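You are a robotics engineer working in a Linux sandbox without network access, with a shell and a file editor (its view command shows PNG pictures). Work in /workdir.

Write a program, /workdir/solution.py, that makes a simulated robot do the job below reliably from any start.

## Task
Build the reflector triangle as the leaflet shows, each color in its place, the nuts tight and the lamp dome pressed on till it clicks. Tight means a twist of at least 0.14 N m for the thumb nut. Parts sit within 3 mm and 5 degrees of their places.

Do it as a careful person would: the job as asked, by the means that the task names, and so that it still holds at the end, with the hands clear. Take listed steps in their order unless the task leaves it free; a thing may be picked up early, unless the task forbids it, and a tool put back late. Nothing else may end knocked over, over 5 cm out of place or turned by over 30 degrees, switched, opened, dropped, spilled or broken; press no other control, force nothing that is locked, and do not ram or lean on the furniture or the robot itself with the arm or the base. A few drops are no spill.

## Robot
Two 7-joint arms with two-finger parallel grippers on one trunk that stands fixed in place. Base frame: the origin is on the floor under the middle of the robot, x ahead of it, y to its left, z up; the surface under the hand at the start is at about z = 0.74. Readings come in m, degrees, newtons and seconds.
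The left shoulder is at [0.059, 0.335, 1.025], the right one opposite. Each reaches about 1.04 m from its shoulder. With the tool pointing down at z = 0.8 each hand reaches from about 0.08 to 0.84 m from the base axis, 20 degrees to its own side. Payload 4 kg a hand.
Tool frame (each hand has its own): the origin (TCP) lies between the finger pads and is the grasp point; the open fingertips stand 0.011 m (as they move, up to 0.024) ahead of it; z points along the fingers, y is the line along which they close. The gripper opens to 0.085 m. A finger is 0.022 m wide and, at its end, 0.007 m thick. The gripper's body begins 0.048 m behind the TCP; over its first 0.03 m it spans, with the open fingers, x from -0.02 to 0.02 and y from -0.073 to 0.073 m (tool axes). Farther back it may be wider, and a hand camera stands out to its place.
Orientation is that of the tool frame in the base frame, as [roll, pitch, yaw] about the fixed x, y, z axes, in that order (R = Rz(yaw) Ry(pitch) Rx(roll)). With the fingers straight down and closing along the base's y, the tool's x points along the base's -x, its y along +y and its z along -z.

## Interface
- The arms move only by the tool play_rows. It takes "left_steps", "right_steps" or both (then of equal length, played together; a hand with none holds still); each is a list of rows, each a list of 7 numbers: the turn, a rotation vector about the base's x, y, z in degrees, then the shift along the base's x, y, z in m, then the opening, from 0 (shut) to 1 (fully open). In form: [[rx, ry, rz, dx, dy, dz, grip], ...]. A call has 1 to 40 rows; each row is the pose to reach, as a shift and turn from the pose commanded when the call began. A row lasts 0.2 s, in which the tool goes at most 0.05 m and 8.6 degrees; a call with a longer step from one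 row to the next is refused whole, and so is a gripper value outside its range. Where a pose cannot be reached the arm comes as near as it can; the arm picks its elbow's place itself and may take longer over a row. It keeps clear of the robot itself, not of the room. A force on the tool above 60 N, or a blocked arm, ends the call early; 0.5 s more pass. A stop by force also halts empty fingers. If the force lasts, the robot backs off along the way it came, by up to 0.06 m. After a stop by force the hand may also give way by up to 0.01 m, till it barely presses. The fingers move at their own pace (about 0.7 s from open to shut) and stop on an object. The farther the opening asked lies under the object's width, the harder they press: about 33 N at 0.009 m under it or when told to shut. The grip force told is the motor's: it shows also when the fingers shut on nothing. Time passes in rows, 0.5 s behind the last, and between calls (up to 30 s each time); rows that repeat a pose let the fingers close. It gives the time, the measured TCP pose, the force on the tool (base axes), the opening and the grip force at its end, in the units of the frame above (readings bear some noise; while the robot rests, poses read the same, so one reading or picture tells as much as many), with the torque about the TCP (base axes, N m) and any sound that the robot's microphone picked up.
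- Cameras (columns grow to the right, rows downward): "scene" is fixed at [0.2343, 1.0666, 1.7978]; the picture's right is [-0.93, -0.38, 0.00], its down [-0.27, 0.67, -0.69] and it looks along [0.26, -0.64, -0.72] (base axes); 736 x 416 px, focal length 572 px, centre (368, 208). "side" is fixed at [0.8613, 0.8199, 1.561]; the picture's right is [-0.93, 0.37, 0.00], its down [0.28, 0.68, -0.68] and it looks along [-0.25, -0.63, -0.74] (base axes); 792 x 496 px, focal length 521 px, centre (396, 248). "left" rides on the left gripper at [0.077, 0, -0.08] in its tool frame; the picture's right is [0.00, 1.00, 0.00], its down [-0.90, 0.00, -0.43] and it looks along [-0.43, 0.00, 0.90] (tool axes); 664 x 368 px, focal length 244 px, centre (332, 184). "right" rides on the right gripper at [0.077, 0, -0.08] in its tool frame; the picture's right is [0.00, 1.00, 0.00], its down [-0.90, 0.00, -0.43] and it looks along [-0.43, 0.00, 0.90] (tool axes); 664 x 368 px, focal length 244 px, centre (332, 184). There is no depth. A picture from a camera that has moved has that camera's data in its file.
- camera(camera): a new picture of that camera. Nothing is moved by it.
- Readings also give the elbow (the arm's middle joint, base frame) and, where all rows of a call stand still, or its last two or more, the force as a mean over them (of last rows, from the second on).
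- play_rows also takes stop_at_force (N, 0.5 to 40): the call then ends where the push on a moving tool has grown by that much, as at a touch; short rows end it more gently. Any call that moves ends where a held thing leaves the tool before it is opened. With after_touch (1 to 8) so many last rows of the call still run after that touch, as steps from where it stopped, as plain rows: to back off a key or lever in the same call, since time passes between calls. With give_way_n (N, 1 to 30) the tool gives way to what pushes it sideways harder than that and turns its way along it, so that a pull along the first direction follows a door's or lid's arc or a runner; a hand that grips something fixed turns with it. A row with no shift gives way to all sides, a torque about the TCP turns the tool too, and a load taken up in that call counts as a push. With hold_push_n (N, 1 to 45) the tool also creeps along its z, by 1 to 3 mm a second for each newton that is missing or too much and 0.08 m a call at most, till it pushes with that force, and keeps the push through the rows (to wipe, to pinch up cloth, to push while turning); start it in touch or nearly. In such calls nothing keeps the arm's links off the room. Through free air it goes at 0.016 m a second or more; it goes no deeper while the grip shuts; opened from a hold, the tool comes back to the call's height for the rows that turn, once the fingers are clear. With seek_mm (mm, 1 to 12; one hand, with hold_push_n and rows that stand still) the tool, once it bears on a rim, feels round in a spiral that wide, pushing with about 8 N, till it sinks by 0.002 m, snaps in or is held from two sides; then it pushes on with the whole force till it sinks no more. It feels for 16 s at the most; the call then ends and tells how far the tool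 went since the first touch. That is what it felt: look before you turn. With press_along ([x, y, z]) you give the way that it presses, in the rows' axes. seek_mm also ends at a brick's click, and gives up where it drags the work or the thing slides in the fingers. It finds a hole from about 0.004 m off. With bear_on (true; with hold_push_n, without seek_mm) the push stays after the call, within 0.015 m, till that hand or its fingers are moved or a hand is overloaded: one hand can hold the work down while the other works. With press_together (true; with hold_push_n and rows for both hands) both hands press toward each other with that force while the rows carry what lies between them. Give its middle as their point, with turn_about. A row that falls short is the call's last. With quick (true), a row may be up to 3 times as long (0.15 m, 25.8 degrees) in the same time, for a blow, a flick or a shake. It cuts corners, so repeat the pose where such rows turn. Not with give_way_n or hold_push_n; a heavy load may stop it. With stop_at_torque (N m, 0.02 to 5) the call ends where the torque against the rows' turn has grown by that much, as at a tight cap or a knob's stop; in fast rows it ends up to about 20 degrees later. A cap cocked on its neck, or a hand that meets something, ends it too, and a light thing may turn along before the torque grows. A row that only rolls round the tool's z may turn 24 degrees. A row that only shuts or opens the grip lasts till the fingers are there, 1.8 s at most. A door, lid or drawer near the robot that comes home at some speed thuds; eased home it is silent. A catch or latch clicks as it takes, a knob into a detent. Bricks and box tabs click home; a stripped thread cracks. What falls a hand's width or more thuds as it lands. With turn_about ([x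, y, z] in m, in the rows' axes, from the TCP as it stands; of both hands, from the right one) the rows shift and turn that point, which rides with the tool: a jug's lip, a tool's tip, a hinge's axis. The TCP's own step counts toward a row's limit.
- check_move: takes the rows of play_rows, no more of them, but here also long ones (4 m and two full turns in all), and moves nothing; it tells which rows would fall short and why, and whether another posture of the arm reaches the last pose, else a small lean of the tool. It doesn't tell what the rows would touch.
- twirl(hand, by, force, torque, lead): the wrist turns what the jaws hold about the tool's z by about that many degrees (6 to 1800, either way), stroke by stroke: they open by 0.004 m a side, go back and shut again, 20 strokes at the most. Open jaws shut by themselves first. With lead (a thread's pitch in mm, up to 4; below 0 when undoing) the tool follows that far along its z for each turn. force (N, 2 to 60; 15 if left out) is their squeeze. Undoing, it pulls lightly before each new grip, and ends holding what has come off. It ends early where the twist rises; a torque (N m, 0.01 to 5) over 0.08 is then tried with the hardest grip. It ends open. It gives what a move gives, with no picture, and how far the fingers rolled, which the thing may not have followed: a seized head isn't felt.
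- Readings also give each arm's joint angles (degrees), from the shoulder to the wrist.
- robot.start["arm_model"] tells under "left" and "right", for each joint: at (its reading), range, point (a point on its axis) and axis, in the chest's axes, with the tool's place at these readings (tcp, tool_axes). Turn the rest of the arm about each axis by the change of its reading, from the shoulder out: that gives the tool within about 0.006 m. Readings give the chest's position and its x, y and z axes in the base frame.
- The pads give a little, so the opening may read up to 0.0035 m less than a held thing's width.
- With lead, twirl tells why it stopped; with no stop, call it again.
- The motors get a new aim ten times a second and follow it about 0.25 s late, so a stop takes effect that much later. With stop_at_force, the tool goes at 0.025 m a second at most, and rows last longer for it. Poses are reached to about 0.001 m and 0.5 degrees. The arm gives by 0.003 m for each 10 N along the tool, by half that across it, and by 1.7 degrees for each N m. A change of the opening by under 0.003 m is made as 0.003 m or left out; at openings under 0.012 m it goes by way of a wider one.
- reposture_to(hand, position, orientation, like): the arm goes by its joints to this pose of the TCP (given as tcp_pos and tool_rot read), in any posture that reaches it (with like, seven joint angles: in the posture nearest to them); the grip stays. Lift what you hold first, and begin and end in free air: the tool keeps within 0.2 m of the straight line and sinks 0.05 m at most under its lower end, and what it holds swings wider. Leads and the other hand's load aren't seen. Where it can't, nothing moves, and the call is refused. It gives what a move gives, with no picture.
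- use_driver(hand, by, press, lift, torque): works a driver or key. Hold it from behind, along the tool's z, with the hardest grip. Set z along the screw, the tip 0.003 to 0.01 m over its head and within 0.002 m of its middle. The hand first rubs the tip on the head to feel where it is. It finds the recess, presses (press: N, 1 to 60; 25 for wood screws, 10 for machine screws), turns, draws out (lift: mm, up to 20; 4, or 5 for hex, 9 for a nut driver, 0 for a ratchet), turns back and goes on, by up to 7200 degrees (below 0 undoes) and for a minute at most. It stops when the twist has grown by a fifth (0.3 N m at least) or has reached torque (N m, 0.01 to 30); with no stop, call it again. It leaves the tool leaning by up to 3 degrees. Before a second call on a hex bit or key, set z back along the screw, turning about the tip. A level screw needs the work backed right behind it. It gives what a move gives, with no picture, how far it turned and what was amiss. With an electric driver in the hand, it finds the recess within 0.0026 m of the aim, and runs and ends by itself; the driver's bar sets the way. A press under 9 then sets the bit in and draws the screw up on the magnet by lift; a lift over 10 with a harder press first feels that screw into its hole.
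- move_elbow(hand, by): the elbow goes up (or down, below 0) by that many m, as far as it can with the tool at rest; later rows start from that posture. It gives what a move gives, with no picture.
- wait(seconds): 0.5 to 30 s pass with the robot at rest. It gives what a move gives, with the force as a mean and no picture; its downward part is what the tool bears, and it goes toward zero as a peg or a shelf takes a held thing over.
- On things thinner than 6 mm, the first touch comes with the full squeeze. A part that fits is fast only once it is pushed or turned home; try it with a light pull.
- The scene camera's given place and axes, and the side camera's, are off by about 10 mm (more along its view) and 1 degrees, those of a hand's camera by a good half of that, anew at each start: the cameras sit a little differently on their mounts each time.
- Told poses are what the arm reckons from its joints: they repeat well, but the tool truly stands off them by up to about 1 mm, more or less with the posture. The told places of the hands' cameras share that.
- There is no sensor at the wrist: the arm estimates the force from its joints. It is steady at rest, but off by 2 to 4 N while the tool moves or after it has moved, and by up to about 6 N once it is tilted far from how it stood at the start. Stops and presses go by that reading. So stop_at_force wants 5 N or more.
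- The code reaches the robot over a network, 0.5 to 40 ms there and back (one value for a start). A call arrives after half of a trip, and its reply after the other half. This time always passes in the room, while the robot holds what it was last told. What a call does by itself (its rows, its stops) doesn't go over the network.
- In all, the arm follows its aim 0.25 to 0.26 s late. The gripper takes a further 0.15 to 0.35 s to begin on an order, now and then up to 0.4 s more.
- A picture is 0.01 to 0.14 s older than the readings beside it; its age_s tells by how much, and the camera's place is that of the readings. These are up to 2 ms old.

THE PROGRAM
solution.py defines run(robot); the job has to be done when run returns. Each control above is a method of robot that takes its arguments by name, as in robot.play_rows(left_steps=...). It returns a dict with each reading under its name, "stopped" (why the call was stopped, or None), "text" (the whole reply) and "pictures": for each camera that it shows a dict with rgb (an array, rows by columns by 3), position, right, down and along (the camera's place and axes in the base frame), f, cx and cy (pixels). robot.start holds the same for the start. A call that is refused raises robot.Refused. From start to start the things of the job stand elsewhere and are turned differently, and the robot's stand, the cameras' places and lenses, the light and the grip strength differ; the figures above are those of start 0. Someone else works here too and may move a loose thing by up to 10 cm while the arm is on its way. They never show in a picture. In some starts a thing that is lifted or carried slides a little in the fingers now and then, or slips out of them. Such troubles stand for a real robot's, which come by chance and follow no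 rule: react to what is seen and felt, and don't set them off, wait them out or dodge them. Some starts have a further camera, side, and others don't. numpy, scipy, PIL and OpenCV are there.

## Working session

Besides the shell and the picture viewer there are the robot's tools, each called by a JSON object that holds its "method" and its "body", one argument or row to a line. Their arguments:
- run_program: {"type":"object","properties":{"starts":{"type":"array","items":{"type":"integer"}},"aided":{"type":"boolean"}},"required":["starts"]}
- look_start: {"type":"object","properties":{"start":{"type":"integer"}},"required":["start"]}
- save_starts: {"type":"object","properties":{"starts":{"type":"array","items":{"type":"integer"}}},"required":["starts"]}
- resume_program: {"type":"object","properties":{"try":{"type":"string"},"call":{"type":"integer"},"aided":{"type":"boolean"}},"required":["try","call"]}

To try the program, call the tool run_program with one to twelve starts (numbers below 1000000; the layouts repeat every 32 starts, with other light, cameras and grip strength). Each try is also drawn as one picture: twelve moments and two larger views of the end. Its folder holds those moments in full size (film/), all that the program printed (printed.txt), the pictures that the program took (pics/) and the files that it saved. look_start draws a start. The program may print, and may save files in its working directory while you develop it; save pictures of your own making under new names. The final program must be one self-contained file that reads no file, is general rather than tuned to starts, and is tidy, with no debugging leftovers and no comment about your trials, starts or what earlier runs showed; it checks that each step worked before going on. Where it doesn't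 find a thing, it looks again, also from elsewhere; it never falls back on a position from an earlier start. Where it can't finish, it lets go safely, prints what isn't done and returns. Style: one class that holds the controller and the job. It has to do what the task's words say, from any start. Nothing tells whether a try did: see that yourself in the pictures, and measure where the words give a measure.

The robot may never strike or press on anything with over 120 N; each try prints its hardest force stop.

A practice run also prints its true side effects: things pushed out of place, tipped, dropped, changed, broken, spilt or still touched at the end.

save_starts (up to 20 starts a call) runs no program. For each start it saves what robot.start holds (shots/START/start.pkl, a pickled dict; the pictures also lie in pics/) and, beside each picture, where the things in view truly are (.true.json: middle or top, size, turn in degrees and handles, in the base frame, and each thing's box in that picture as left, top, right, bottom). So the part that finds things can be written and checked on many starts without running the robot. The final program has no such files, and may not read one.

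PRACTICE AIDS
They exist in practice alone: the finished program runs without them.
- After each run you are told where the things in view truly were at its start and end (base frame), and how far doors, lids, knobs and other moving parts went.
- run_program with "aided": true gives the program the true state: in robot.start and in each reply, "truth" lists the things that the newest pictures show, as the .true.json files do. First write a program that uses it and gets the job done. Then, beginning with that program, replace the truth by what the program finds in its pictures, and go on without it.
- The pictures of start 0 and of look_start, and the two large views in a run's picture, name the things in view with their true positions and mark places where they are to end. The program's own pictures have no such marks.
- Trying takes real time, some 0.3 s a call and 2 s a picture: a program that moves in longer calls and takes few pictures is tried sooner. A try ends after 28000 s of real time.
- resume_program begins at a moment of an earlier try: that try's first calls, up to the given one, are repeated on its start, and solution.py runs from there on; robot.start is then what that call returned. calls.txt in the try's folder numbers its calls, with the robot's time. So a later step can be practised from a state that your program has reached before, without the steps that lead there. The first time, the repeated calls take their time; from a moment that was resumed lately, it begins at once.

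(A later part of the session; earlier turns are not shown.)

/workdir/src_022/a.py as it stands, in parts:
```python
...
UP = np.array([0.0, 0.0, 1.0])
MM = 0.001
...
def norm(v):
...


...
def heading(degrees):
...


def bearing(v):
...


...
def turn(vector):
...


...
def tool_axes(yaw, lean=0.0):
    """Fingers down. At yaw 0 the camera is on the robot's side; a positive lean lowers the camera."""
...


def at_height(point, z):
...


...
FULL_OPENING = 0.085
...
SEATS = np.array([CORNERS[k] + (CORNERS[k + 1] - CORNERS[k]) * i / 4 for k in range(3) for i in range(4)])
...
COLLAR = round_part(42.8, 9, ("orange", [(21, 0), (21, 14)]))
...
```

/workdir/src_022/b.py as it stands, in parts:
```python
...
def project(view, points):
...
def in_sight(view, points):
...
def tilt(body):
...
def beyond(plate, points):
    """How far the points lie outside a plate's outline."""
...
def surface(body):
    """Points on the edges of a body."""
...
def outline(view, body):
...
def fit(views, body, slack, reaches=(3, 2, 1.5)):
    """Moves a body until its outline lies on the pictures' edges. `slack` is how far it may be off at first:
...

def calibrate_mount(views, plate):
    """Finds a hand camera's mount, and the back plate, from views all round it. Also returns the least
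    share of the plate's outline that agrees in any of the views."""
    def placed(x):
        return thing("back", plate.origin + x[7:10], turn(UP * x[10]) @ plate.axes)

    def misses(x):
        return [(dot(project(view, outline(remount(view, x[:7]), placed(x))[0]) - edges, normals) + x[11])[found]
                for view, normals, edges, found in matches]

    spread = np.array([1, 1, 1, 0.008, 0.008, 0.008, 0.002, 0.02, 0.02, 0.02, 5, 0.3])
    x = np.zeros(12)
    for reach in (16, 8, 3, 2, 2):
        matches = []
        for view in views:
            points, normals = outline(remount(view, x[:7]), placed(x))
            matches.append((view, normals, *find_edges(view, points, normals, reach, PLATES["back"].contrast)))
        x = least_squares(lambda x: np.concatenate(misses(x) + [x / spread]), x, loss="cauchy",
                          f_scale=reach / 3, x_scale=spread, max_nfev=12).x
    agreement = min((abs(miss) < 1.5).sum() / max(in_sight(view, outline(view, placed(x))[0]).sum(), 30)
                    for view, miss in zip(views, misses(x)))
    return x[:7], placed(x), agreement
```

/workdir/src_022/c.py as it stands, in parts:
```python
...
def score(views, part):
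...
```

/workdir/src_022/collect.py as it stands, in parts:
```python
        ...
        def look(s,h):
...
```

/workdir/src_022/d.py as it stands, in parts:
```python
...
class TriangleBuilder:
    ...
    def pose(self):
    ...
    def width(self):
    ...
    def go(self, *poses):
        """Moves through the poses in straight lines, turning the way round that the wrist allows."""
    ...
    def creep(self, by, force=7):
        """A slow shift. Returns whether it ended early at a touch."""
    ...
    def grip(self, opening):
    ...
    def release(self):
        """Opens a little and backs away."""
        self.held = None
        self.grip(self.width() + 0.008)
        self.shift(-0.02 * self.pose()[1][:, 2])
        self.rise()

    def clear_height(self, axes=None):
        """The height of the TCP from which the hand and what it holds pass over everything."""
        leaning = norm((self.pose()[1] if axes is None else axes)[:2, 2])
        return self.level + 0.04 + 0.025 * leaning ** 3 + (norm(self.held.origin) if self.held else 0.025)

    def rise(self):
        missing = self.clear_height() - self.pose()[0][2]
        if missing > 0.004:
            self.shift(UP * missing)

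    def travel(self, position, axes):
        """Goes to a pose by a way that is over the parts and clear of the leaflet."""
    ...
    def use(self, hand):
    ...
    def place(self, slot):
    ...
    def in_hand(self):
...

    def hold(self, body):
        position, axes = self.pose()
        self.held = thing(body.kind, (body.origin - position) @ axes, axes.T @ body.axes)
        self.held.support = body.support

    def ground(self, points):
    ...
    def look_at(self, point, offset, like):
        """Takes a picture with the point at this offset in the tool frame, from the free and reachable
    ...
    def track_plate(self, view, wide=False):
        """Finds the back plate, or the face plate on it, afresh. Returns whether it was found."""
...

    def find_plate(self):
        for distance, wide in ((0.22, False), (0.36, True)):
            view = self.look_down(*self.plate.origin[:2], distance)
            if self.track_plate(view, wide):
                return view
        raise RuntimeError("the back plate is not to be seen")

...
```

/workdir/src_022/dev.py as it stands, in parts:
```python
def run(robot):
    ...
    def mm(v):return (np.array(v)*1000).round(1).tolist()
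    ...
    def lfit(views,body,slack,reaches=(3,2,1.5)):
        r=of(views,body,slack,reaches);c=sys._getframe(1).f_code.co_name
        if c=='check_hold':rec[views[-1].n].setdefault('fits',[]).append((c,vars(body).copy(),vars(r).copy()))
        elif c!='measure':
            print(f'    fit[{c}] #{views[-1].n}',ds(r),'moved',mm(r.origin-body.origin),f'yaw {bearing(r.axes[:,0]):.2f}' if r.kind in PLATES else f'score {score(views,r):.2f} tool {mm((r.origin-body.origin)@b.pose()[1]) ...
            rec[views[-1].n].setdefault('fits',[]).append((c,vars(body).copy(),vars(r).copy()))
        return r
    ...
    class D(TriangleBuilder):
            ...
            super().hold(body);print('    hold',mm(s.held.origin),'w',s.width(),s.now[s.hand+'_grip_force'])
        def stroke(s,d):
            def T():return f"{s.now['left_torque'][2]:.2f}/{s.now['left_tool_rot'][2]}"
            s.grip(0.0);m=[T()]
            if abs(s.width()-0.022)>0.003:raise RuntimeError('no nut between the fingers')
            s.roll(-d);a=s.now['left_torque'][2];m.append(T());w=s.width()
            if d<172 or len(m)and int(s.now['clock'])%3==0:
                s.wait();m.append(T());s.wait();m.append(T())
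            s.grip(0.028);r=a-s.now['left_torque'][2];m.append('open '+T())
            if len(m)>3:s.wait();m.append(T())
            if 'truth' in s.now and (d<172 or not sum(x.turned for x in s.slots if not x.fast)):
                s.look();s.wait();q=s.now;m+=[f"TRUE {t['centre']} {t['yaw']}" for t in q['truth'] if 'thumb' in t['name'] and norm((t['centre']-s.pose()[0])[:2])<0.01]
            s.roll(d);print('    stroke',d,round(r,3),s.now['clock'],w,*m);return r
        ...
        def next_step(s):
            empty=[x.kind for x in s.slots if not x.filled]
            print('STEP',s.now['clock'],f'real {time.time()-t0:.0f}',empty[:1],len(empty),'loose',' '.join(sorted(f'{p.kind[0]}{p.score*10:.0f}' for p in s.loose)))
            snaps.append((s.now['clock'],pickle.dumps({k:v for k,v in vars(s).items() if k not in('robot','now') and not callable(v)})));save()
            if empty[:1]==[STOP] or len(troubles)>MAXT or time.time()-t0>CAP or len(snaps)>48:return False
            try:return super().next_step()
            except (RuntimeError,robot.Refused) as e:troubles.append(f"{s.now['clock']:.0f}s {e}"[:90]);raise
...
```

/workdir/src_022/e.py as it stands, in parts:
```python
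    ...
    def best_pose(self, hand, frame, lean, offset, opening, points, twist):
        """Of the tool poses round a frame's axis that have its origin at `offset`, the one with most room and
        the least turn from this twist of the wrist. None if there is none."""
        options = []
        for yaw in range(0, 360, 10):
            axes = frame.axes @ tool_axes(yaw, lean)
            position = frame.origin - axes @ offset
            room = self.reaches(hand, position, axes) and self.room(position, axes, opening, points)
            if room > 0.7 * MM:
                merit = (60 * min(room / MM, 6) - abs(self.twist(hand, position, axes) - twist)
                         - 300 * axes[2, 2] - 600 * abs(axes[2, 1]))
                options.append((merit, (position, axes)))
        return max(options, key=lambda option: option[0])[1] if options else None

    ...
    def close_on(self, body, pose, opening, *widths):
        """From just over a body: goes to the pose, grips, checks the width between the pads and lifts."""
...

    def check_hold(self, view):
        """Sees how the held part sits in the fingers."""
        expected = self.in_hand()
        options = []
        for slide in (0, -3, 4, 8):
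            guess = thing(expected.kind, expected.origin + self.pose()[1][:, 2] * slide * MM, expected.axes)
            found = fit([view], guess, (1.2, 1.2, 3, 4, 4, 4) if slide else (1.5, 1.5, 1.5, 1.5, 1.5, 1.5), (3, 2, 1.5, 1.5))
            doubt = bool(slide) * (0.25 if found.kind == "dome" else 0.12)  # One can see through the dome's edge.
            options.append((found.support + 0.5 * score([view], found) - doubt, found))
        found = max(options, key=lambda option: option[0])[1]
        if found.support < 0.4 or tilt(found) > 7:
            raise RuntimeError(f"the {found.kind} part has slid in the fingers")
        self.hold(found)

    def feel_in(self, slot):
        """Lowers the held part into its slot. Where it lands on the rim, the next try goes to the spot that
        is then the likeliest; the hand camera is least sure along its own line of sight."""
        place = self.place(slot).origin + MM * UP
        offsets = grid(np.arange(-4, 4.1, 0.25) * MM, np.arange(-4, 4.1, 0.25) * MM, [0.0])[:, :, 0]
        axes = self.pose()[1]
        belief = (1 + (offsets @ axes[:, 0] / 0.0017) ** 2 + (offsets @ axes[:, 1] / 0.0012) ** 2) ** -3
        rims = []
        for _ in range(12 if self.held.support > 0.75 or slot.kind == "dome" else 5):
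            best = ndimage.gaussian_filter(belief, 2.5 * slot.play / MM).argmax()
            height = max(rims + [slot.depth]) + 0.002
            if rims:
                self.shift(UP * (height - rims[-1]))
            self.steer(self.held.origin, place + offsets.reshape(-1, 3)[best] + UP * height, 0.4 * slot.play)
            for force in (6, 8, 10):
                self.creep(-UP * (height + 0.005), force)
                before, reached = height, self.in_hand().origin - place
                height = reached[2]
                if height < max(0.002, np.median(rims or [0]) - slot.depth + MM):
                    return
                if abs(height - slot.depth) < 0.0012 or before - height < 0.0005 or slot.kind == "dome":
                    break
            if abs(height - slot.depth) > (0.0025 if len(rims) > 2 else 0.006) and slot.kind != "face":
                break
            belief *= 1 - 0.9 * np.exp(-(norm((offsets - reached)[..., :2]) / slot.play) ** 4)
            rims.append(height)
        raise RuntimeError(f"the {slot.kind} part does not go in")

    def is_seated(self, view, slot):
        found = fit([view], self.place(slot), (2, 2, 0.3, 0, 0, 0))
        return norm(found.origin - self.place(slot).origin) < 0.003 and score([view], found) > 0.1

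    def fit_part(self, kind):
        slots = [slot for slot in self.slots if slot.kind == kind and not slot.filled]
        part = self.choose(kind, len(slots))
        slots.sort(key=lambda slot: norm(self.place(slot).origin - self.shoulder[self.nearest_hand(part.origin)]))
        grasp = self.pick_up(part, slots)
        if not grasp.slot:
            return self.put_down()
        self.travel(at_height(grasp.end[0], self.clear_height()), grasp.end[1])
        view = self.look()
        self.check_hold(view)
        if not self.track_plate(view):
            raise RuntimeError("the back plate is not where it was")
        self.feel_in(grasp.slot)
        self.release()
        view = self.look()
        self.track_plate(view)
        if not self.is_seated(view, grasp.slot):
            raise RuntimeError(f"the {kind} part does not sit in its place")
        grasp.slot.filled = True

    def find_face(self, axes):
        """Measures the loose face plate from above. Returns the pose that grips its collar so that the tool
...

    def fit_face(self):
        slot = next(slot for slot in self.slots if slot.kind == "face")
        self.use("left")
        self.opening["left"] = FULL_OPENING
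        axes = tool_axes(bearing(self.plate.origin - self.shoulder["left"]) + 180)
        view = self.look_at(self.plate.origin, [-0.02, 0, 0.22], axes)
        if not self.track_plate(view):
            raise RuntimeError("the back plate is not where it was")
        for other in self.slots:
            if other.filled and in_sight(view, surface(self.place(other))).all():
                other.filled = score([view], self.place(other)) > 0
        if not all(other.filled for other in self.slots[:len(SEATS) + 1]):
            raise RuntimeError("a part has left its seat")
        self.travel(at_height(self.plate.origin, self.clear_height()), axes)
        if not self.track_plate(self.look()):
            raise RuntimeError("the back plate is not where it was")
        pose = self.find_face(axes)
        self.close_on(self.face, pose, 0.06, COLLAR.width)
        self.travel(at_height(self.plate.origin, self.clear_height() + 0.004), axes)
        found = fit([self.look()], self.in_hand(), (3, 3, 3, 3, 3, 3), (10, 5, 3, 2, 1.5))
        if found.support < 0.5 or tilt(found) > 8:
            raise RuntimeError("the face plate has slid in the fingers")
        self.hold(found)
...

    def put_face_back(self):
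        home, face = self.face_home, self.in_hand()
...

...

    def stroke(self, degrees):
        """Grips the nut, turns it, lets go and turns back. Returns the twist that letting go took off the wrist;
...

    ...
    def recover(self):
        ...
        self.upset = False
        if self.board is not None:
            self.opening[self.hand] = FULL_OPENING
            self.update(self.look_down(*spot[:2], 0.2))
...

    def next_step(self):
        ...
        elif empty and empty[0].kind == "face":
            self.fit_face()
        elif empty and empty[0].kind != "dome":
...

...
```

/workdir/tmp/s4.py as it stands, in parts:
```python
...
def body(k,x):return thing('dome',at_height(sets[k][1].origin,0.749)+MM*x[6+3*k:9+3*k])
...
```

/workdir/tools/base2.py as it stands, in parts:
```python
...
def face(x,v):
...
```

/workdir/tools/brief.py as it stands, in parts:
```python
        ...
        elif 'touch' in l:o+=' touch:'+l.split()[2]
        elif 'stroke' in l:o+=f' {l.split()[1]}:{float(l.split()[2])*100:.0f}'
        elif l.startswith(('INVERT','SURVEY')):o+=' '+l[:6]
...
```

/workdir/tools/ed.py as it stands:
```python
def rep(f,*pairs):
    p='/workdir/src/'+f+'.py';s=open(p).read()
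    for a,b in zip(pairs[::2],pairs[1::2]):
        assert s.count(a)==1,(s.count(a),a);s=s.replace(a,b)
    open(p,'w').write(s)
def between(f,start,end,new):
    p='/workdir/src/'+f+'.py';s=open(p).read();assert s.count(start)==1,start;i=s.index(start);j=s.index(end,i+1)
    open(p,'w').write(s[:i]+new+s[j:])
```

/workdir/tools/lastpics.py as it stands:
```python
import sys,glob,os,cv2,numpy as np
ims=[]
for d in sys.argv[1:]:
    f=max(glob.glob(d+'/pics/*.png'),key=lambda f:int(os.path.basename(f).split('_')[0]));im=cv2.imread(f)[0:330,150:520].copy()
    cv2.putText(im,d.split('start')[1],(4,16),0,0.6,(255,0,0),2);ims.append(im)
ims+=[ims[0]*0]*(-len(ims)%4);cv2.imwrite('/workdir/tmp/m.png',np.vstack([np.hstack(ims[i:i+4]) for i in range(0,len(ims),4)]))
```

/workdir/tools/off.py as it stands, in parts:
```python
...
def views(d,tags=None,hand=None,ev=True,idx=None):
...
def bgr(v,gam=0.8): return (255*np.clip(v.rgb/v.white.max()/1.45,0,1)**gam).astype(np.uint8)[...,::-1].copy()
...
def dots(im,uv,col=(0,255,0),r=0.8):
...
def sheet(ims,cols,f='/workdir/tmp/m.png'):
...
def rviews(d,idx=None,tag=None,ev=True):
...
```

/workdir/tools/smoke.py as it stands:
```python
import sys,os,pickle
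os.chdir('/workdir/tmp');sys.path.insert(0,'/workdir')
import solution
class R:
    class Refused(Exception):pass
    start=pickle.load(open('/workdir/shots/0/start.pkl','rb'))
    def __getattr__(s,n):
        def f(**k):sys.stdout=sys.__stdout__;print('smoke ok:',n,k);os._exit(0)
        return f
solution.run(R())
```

View /workdir/tmp/m.png

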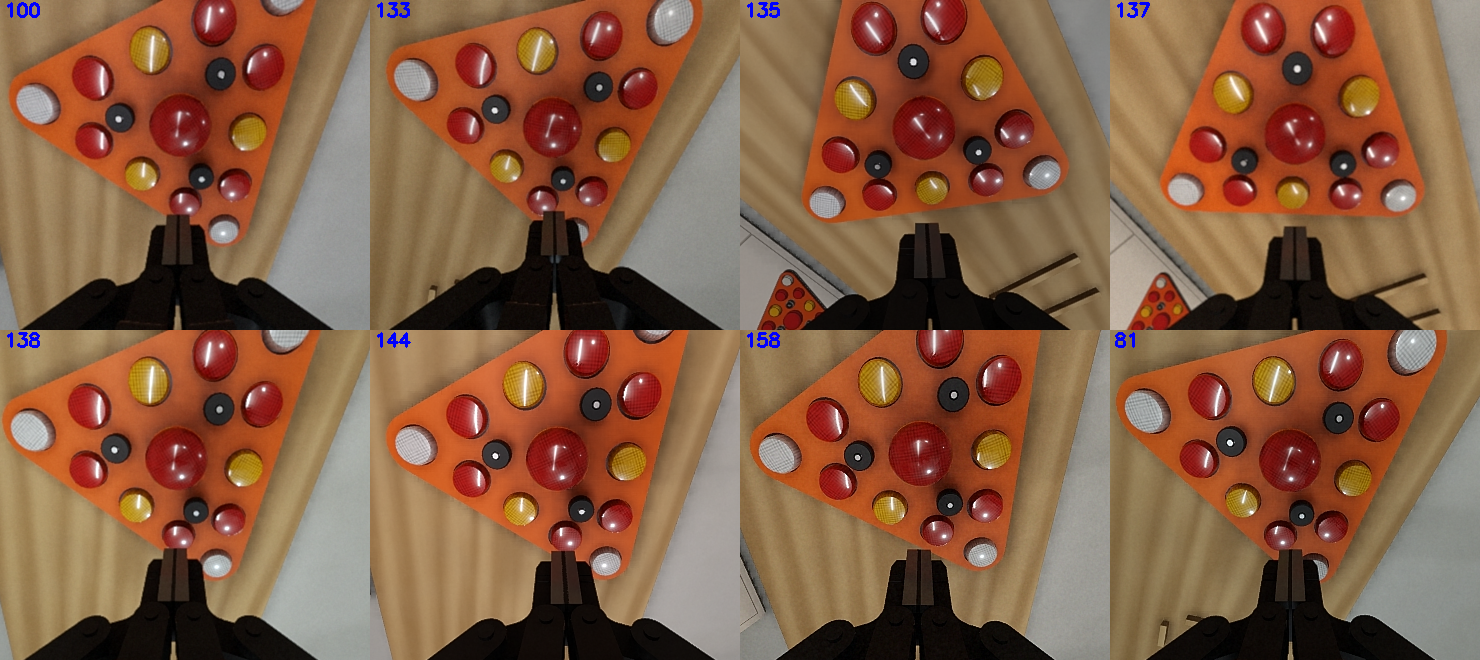

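```bash
cd /workdir; sed -i "s/elif 'stroke' in l:/elif l.startswith('    stroke'):/" tools/brief.py; for s in 81 100 133 135 137 138 144 158; do echo == $s; python3 tools/brief.py runs/022_start$s | grep -v " 172:" | grep -A1 -E '!|( p){4}' | cut -c1-300; done; python3 tools/ins.py . runs/022_start135 | grep -i yel | cut -c1-260
```

```text
== 81
466 yellow: #80(501,-170,750 t0 .75/0.94) [l lean0 tw159 direct] #81(501,-170,750 t0 .66/0.93) TEXT'stopped in row 3 (left hand): the held thing left the tool;  !left arm stopped: stopped in row 3 (left 
491 yellow: #85(501,-172,750 t0 .67/0.93) [l lean0 tw139 direct] #86(501,-172,750 t0 .63/0.93) CHECK[1.0,0.4,-1.0] p
== 100
== 133
586 nut: #103(832,-191,740 t0 .89/1.00) [r lean20 tw159 direct] #104(832,-191,740 t0 .71/0.93) !nut part is not where it was seen.
611 nut: #108(731,-92,749 t0 .95/1.00) [r lean10 tw140 direct] #109(731,-92,749 t0 .87/0.99) CHECK[-0.1,-0.4,0.3] p
== 135
243 red: #45(551,-235,749 t0 .62/0.89) [l lean10 tw149 direct] #46(551,-235,749 t0 .64/0.82) TEXT'stopped in row 8 (left hand): the held thing left the tool;  !left arm stopped: stopped in row 8 (left 
268 red: #50(633,-109,749 t0 .74/0.90) [l lean10 tw128 direct] #51(633,-109,749 t0 .69/0.88) CHECK[0.4,0.2,-0.6] p
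--
323 red: #60(692,-169,749 t0 .74/0.90) [r lean0 tw285 direct] #61(685,-167,773 t0 0.23/0.47) !red part is not where it was seen.
346 red: #65(602,-386,740 t0 .69/0.92) [r lean0 tw285 direct] #66(602,-386,740 t0 .73/0.90) CHECK[-0.0,0.1,-0.5] p
375 red: #70(820,-197,748 t27 .76/0.96) [r lean45 tw186 stage] #71(820,-197,748 t27 .69/0.90) TEXT'stopped in row 5 (right hand): the held thing left the tool; !right arm stopped: stopped in row 5 (righ
404 red: #75(762,-189,749 t0 .78/0.83) [r lean10 tw239 direct] #76(762,-189,749 t0 .80/0.82) CHECK[-0.2,0.2,-0.2] p
--
529 yellow: #95(622,-236,749 t0 .72/0.84) [r lean10 tw290 direct] #96(622,-236,749 t0 .77/0.86) CHECK[-0.0,-0.1,-0.9] p p p p p p p p p p p p !yellow part does not go in. touch:put_down
620 yellow: #101(684,-53,749 t0 .80/0.92) [l lean10 tw122 direct] #102(684,-53,749 t0 .77/0.92) CHECK[1.1,0.4,-0.5] p
== 137
== 138
== 144
147 white: #30(571,-118,749 t0 .71/0.92) [l lean0 tw81 direct] #31(571,-122,766 t0 0.12/0.44) !white part is not where it was seen.
165 white: #35(647,-182,750 t0 .74/0.93) [l lean20 tw131 direct] #36(647,-182,749 t0 .72/0.86) CHECK[1.3,1.0,1.6] p
--
405 yellow: #75(738,-175,749 t0 .73/0.90) [r lean0 tw197 direct] #76(738,-175,749 t0 .75/0.93) CHECK[0.5,-0.2,1.9] p p p p p p p p p p
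459 yellow: #80(564,-196,750 t0 .73/0.90) [l lean10 tw116 direct] #81(564,-196,749 t0 .73/0.88) CHECK[0.0,1.0,-0.5] p
--
549 face: TEXT'stopped in row 3 (left hand): the held thing left the tool;  !left arm stopped: stopped in row 3 (left 
578 face: p
== 158
103 white: #25(633,-397,740 t0 .60/0.93) [r lean0 tw296 direct] #26(636,-395,752 t0 0.03/0.49) !white part is not where it was seen.
132 white: #30(700,-433,740 t0 .62/0.90) [r lean0 tw289 direct] #31(700,-433,740 t0 .58/0.89) CHECK[0.1,-0.1,-0.3] p p p p p
178 white: #35(698,-61,750 t0 .76/0.93) [l lean10 tw132 direct] #36(697,-61,750 t0 .73/0.92) CHECK[0.6,-0.5,-0.8] p p
--
239 red: #45(552,-51,749 t0 .78/0.90) [l lean0 tw98 direct] #46(553,-51,749 t0 .77/0.90) CHECK[0.4,-0.3,-0.8] p p p p p p
285 red: #50(622,-51,749 t0 .72/0.86) [l lean0 tw114 direct] #51(622,-51,750 t0 .71/0.87) CHECK[0.7,-0.5,-0.7] p
 468 #87 yel l 0 s[-0.1, 0.3, -1.8] t0.6 1.0/1.0 w29.3/29.3 seat[-1.4, 0.3] 0.60 (0.2,-0.3:4.0) (-0.8,-0.0:0.2) 
 497 #92 yel r 0 s[0.1, 0.0, -0.3] t0.2 1.0/1.0 w29.3/29.3 seat[-1.3, 0.2] 0.78 (-0.0,0.1:0.3) 
 529 #97 yel r10 s[-0.0, -0.1, -0.9] t0.2 0.98/0.98 w28.8/28.1 seatNone [] (0.4,-0.7:3.6) (-0.2,0.1:3.6) (1.0,-0.0:3.9) (-1.3,0.1:3.6) (0.8,1.7:3.4) (-1.3,-2.2:3.5) (2.3,-0.8:3.5) (-1.0,0.3:3.2) (2.4,0.9:3.4) (-2.0,-0.7:3.3) (-0.3,0.8:3.2) (0.7,-2.5:3.0) FAIL
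 620 #103 yel l10 s[1.1, 0.4, -0.5] t0.3 0.98/0.98 w29.3/29.3 seat[-0.5, 0.2] 0.63 (0.0,0.1:0.4) 
```

```bash
cd /workdir; python3 tools/ins.py . runs/022_start* > tmp/ins22.txt; python3 - <<'E'
import collections
c=collections.Counter()
for l in open('/workdir/tmp/ins22.txt'):
    n=l.count(':')
    if '#' in l:c[n]+=1
    if n>=4:print(l[:250].rstrip())
print(sorted(c.items()))
E
sed -n '/^STEP 52[89]/,/^STEP 6[12]/p' runs/022_start135/log.txt | grep -E "plan|fit\[|probe|hold|look" | cut -c1-135 | head -24
cat > tmp/u8.py <<'E'
exec(open('/workdir/tools/off.py').read())
ims=[]
for d,i in (('135',[97]),('144',[77])):
    V,D=rviews('runs/022_start'+d,i,ev=False);v=V[0];im=cv2.resize(bgr(v),None,fx=1.3,fy=1.3)
    F=[f for f in v.fits if f[0]=='check_hold'];print([(((f[2].origin-F[0][1].origin)@v.pose[1]*1e3).round(1).tolist(),round(float(f[2].support),2)) for f in F])
    dots(im,1.3*project(v,outline(v,F[0][2])[0]))
    p=v.fits[-1][2];dots(im,1.3*project(v,outline(v,p)[0]),(255,255,0))
    for s in SEATS:dots(im,1.3*project(v,p.origin+(s+0.0192*heading(np.arange(0,360,15.))+0.004*UP)@p.axes.T),(255,0,255),0.5)
    ims.append(im)
sheet(ims,2)
E
python3 tmp/u8.py
```

```text
 529 #97 yel r10 s[-0.0, -0.1, -0.9] t0.2 0.98/0.98 w28.8/28.1 seatNone [] (0.4,-0.7:3.6) (-0.2,0.1:3.6) (1.0,-0.0:3.9) (-1.3,0.1:3.6) (0.8,1.7:3.4) (-1.3,-2.2:3.5) (2.3,-0.8:3.5) (-1.0,0.3:3.2) (2.4,0.9:3.4) (-2.0,-0.7:3.3) (-0.3,0.8:3.2) (0.7,-2.5:
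 405 #77 yel r 0 s[0.5, -0.2, 1.9] t0.5 0.98/0.98 w29.3/28.5 seat[-0.1, -0.0] 0.18 (0.6,0.5:4.5) (-0.4,0.1:4.2) (1.0,-0.5:4.2) (-0.9,-0.7:4.2) (-1.5,0.6:3.0) (1.4,0.4:4.2) (0.2,-1.4:4.5) (-0.7,1.0:4.0) (-2.3,-0.1:2.2) (-2.4,-0.5:-0.3)
 132 #32 whi r 0 s[0.1, -0.1, -0.3] t0.5 1.0/1.0 w29.1/29.1 seat[-1.5, -0.9] 0.63 (0.3,0.1:3.8) (-0.7,-0.1:4.0) (1.3,-0.2:4.4) (-1.3,0.9:5.2) (-0.7,-1.1:0.0)
 239 #47 red l 0 s[0.4, -0.3, -0.8] t0.2 0.93/0.93 w29.1/29.1 seat[-1.5, 0.5] 0.67 (-0.2,0.1:3.3) (0.1,0.1:4.1) (1.4,-0.8:4.8) (-1.4,-0.7:4.0) (1.6,0.3:5.0) (-1.7,0.6:-0.1)
[(1, 101), (2, 29), (3, 3), (5, 1), (6, 1), (10, 1), (12, 1)]
  look #94 fit_part/pick_up/inspect right 532.5 [ 0.5951 -0.297   0.8578] q [-2, 42, -10, 83, 8, 57, 121]
  look #95 fit_part/pick_up/inspect right 535.6 [ 0.649  -0.2265  0.843 ] q [5, 50, -9, 68, 8, 63, 115]
    plan right lean 10 twist 290 open 0.0432 h 29.6 ([28.9, 50.0, 0.0], 163)
  look #96 fit_part/pick_up right 538.2 [ 0.6261 -0.2444  0.8082] q [-2, 53, -12, 71, 1, 61, 114]
    hold [-1.6, -0.9, 29.9] w 0.0288 27.9
  look #97 fit_part right 548.5 [0.652  0.1198 0.8236] q [44, 66, 20, 36, -16, 69, -12]
    hold [-1.6, -0.1, 29.0] w 0.0288 27.5
    fit[track_plate] #97 back[0.6266, 0.0703, 0.7537] t0.0 sc0.00 su1.00 moved [-0.0, -0.0, -0.1] yaw -0.06
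    probe yellow 6 True at [0.1, 0.8, 3.6] tool [0.4, -0.7] w 0.0281 [-0.1, -2.1, 0.3]
    probe yellow 6 True at [-0.2, -0.1, 3.6] tool [-0.2, 0.1] w 0.0281 [-2.1, -1.6, 1.1]
    probe yellow 6 True at [0.9, 0.4, 3.9] tool [1.0, -0.0] w 0.0281 [-1.5, -1.3, -0.4]
    probe yellow 6 True at [-1.2, -0.5, 3.6] tool [-1.3, 0.1] w 0.0281 [-1.8, -1.7, 1.9]
    probe yellow 6 True at [1.3, -1.3, 3.4] tool [0.8, 1.7] w 0.0281 [0.4, -3.0, 2.9]
    probe yellow 6 True at [-2.0, 1.7, 3.5] tool [-1.3, -2.2] w 0.0281 [0.6, -1.2, 1.6]
    probe yellow 6 True at [1.9, 1.6, 3.5] tool [2.3, -0.8] w 0.0281 [0.6, -1.4, 1.1]
    probe yellow 6 True at [-0.9, -0.6, 3.2] tool [-1.0, 0.3] w 0.0281 [-0.8, -0.2, 0.0]
    probe yellow 6 True at [2.6, -0.0, 3.4] tool [2.4, 0.9] w 0.0281 [-1.0, -2.9, 1.3]
    probe yellow 6 True at [-2.1, -0.0, 3.3] tool [-2.0, -0.7] w 0.0281 [-0.6, -2.1, -0.9]
    probe yellow 6 True at [0.0, -0.8, 3.2] tool [-0.3, 0.8] w 0.0281 [-3.6, -1.6, 0.7]
    probe yellow 6 True at [-0.2, 2.6, 3.0] tool [0.7, -2.5] w 0.0281 [0.2, -2.3, 1.7]
  look #98 recover/recover right 616.6 [0.6092 0.0941 0.864 ] q [42, 57, 12, 48, -11, 69, -2]
  look #99 recover/find_plate right 620.0 [0.5981 0.0524 0.8897] q [39, 56, 11, 45, -9, 79, 2]
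    fit[track_plate] #99 back[0.6269, 0.0717, 0.7532] t0.0 sc0.00 su0.99 moved [0.2, 1.5, -0.5] yaw 0.21
[([-0.0, -0.1, -0.9], 0.98), ([0.5, -0.0, -1.6], 0.95), ([-0.0, -0.7, 4.3], 0.5), ([0.9, 0.0, 6.3], 0.54)]
[([0.5, -0.2, 1.9], 0.98), ([0.8, 0.0, -3.9], 0.55), ([0.0, -0.2, 2.7], 0.98), ([0.1, 0.6, 6.8], 0.42)]
```

View /workdir/tmp/m.png

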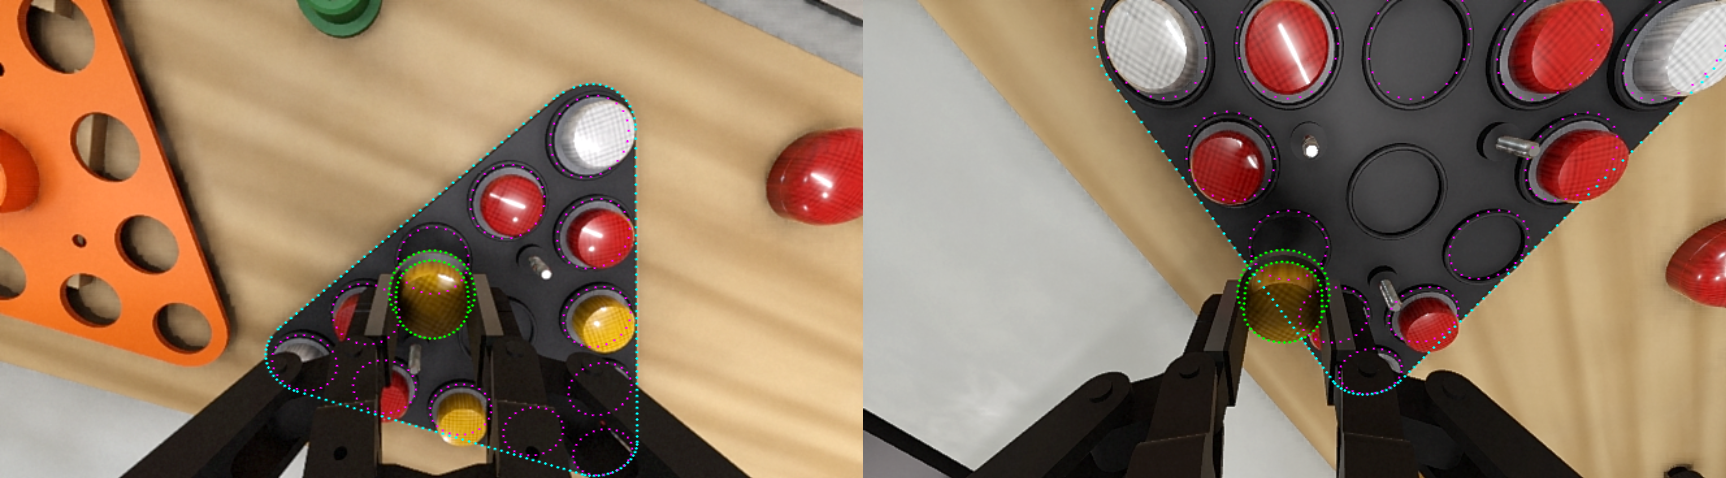

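```bash
cd /workdir; grep -h "fit\[track_plate\]" runs/02[12]*/log.txt | grep -o " su[0-9.]*" | cut -c4-6 | sort | uniq -c; python3 - <<'E'
import sys;sys.path.insert(0,'tools')
from ed import *
rep('e','''    def feel_in(self, slot):
        """Lowers the held part into its slot. Where it lands on the rim, the next try goes to the spot that
        is then the likeliest; the hand camera is least sure along its own line of sight."""
''','''    def feel_in(self, slot, tries):
        """Lowers the held part and returns whether it went into its slot. Where it lands on the rim, the next
        try goes to the spot that is then the likeliest; the hand camera is least sure along its line of sight."""
''','''        for _ in range(12 if self.held.support > 0.75 or slot.kind == "dome" else 5):
''','''        for _ in range(tries):
''','''slot.depth + MM):
                    return
''','''slot.depth + MM):
                    return True
''','''            rims.append(height)
        raise RuntimeError(f"the {slot.kind} part does not go in")
''','''            rims.append(height)
        return False

    def insert(self, slot, line_up):
        """Puts the held part in its slot and lets go. It may slide in the fingers on the way down, so it is
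        lined up afresh before any longer search."""
        for tries in (2, 10):
            line_up()
            if self.feel_in(slot, tries):
                return self.release()
            self.rise()
        raise RuntimeError(f"the {slot.kind} part does not go in")
''')
between('e','''    def check_hold(self, view):''','''        options = []
        for slide''','''    def line_up_part(self):
        """Sees, in one picture, how the held part sits in the fingers and where the plate is."""
        view, expected = self.look(), self.in_hand()
''')
rep('e','''part has slid in the fingers")
        self.hold(found)
''','''part has slid in the fingers")
        self.hold(found)
        self.follow_plate(view)
''')
between('e','''        view = self.look()
        self.check_hold(view)''','''        if not self.is_seated(view, grasp.slot)''','''        self.insert(grasp.slot, self.line_up_part)
        view = self.follow_plate(self.look())
''')
between('e','''    def fit_face(self):''','''    def put_face_back(self):''','''    def face_is_in_the_way(self):
        return bool(self.face) and beyond(self.plate, surface(self.face)).min() < -0.015

    def line_up_face(self):
        found = fit([self.look()], self.in_hand(), (3, 3, 3, 3, 3, 3), (10, 5, 3, 2, 1.5))
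        if found.support < 0.5 or tilt(found) > 8:
            raise RuntimeError("the face plate has slid in the fingers")
        self.hold(found)
        aim = self.plate.axes @ turn(UP * 120 * round(bearing(found.axes[:, 0] @ self.plate.axes) / 120))
        self.go((self.pose()[0], aim @ self.held.axes.T))

    def check_seats(self, axes):
        """Makes sure that every part is still in its seat, before the face plate covers them."""
        view = self.follow_plate(self.look_at(self.plate.origin, [-0.02, 0, 0.22], axes))
        for slot in self.slots:
            if slot.filled and in_sight(view, surface(self.place(slot))).all():
                slot.filled = score([view], self.place(slot)) > 0
        if not all(slot.filled for slot in self.slots[:len(SEATS) + 1]):
            raise RuntimeError("a part has left its seat")
        self.travel(at_height(self.plate.origin, self.clear_height()), axes)
        self.follow_plate(self.look())

    def fit_face(self, slot):
        """Lays the face plate over the studs. If it has fallen on the triangle, it is taken off first."""
        self.use("left")
        self.opening["left"] = FULL_OPENING
        axes = tool_axes(bearing(self.plate.origin - self.shoulder["left"]) + 180)
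        fallen = self.face_is_in_the_way()
        if not fallen:
            self.check_seats(axes)
        pose = self.find_face(axes)
        self.close_on(self.face, pose, 0.06, COLLAR.width)
        if fallen:
            return self.put_face_back()
        self.travel(at_height(self.plate.origin, self.clear_height()), axes)
        self.insert(slot, self.line_up_face)
        slot.filled, self.face = True, None

''')
rep('e','''self.fit_face()''','''self.fit_face(empty[0])''',
'''self.clear_height() + 0.004), axes)
        self.creep(-UP * 0.05)
        self.face = self.in_hand()
        self.release()''','''self.clear_height()), axes)
        self.creep(-UP * 0.05)
        self.release()''',
'''        view = self.look()
        if not self.track_plate(view):
            raise RuntimeError("the triangle is not where it was")
''','''        view = self.follow_plate(self.look())
''',
'''        if self.board is not None:
            self.opening[self.hand] = FULL_OPENING''','''        if self.board is not None and not self.face_is_in_the_way():
            self.opening[self.hand] = FULL_OPENING''')
rep('d','''        """Opens a little and backs away."""
        self.held = None
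''','''        """Opens a little and backs away."""
        if self.held and self.held.kind == "face":
            self.face = self.in_hand()
            self.face.origin[2] = min(self.face.origin[2], self.level + 0.025)
        self.held = None
''','''        self.held.support = body.support
''','','''    def find_plate(self):''','''    def follow_plate(self, view):
        if not self.track_plate(view):
            raise RuntimeError("the triangle is not where it was")
        return view

    def find_plate(self):''',
'''(norm(self.held.origin) if self.held else 0.025)''','''(norm(self.held.origin) + 0.004 * (self.held.kind == "face") if self.held else 0.025)''')
between('d','''    def clear_height(self''','''    def rise''','''    def clear_height(self, axes=None):
        """The height of the TCP from which the hand and what it holds pass over everything."""
        leaning = norm((self.pose()[1] if axes is None else axes)[:2, 2])
        hanging = norm(self.held.origin) + 0.004 * (self.held.kind == "face") if self.held else 0.025
        return self.level + 0.04 + 0.025 * leaning ** 3 + hanging

''')
rep('dev',"if c=='check_hold'","if c=='line_up_part'","rec[views[-1].n].setdefault('fits',[]).append((c,vars(body).copy(),vars(r).copy()))\n        elif","rec[views[-1].n].setdefault('fits',[]).append(('check_hold',vars(body).copy(),vars(r).copy()))\n        elif")
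between('dev','        def check_hold','        def hold','''        def line_up_part(s):
            a=s.held
            try:super().line_up_part()
            finally:print(f'    CHECK #{len(rec)-1}',a.kind,'tool',mm(s.held.origin-a.origin),f't{tilt(s.in_hand()):.1f}','su',[round(float(f[2]['support']),2) for f in rec[-1].get('fits',[]) if f[0]=='check_hold'])
''')
between('dev','        def stroke','        def calibrate','''        def stroke(s,d):
            r=super().stroke(d);print('    stroke',d,round(r,3),s.now['clock']);return r
''')
rep('dev','len(snaps)>48','len(snaps)>90')
E
cat > tmp/hook2.py <<'E'
def HOOK(b):
    import sys
    rng=np.random.default_rng(int(abs(b.now['left_tcp_pos'][0])*1e4+b.now['pictures']['scene']['rgb'].sum()%9973))
    left=dict(white=2,red=1,yellow=2,flasher=1,face=1,nut=4,dome=2)
    op=b.play
    def play(rows,**o):
        f=sys._getframe
        if b.held and f(1).f_code.co_name=='go' and f(3).f_code.co_name in('fit_part','fit_face') and left[b.held.kind] and rng.random()<(0.75 if b.held.kind in('white','red','yellow','nut') else 1):
            left[b.held.kind]-=1;k=max(int(len(rows)*rng.uniform(0.25,1.1))-3,0);k=min(k,len(rows)-1)
            print('    TEXT DROP',b.held.kind,k,len(rows))
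            rows=rows[:k]+[r[:6]+[(b.width()+0.02)/0.085] for r in rows[k:k+4]]
            try:op(rows,**o)
            except RuntimeError:pass
            try:b.grip(b.width()+0.02)
            except RuntimeError:pass
            b.grip(0.0);raise RuntimeError('DROP '+b.held.kind)
        return op(rows,**o)
    b.play=play
    def tighten(slot):slot.fast=True
    b.tighten=tighten
E
HOOK=tmp/hook2.py CAP=5000 python3 tools/build.py dev none 30 && timeout 500 python3 -u tools/smoke.py 2>&1 | tail -2 | cut -c1-60; sed -n '/def feel_in/,/def find_face/p' src/e.py | tail -48
```

```text
      1 0.7
     38 0.8
    216 0.9
    317 1.0
smoke ok: reposture_to {'hand': 'left', 'position': [0.47866
            best = ndimage.gaussian_filter(belief, 2.5 * slot.play / MM).argmax()
            height = max(rims + [slot.depth]) + 0.002
            if rims:
                self.shift(UP * (height - rims[-1]))
            self.steer(self.held.origin, place + offsets.reshape(-1, 3)[best] + UP * height, 0.4 * slot.play)
            for force in (6, 8, 10):
                self.creep(-UP * (height + 0.005), force)
                before, reached = height, self.in_hand().origin - place
                height = reached[2]
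                if height < max(0.002, np.median(rims or [0]) - slot.depth + MM):
                    return True
                if abs(height - slot.depth) < 0.0012 or before - height < 0.0005 or slot.kind == "dome":
                    break
            if abs(height - slot.depth) > (0.0025 if len(rims) > 2 else 0.006) and slot.kind != "face":
                break
            belief *= 1 - 0.9 * np.exp(-(norm((offsets - reached)[..., :2]) / slot.play) ** 4)
            rims.append(height)
        return False

    def insert(self, slot, line_up):
        """Puts the held part in its slot and lets go. It may slide in the fingers on the way down, so it is
        lined up afresh before any longer search."""
        for tries in (2, 10):
            line_up()
            if self.feel_in(slot, tries):
                return self.release()
            self.rise()
        raise RuntimeError(f"the {slot.kind} part does not go in")

    def is_seated(self, view, slot):
        found = fit([view], self.place(slot), (2, 2, 0.3, 0, 0, 0))
        return norm(found.origin - self.place(slot).origin) < 0.003 and score([view], found) > 0.1

    def fit_part(self, kind):
        slots = [slot for slot in self.slots if slot.kind == kind and not slot.filled]
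        part = self.choose(kind, len(slots))
        slots.sort(key=lambda slot: norm(self.place(slot).origin - self.shoulder[self.nearest_hand(part.origin)]))
        grasp = self.pick_up(part, slots)
        if not grasp.slot:
            return self.put_down()
        self.travel(at_height(grasp.end[0], self.clear_height()), grasp.end[1])
        self.insert(grasp.slot, self.line_up_part)
        view = self.follow_plate(self.look())
        if not self.is_seated(view, grasp.slot):
            raise RuntimeError(f"the {kind} part does not sit in its place")
        grasp.slot.filled = True

    def find_face(self, axes):
```

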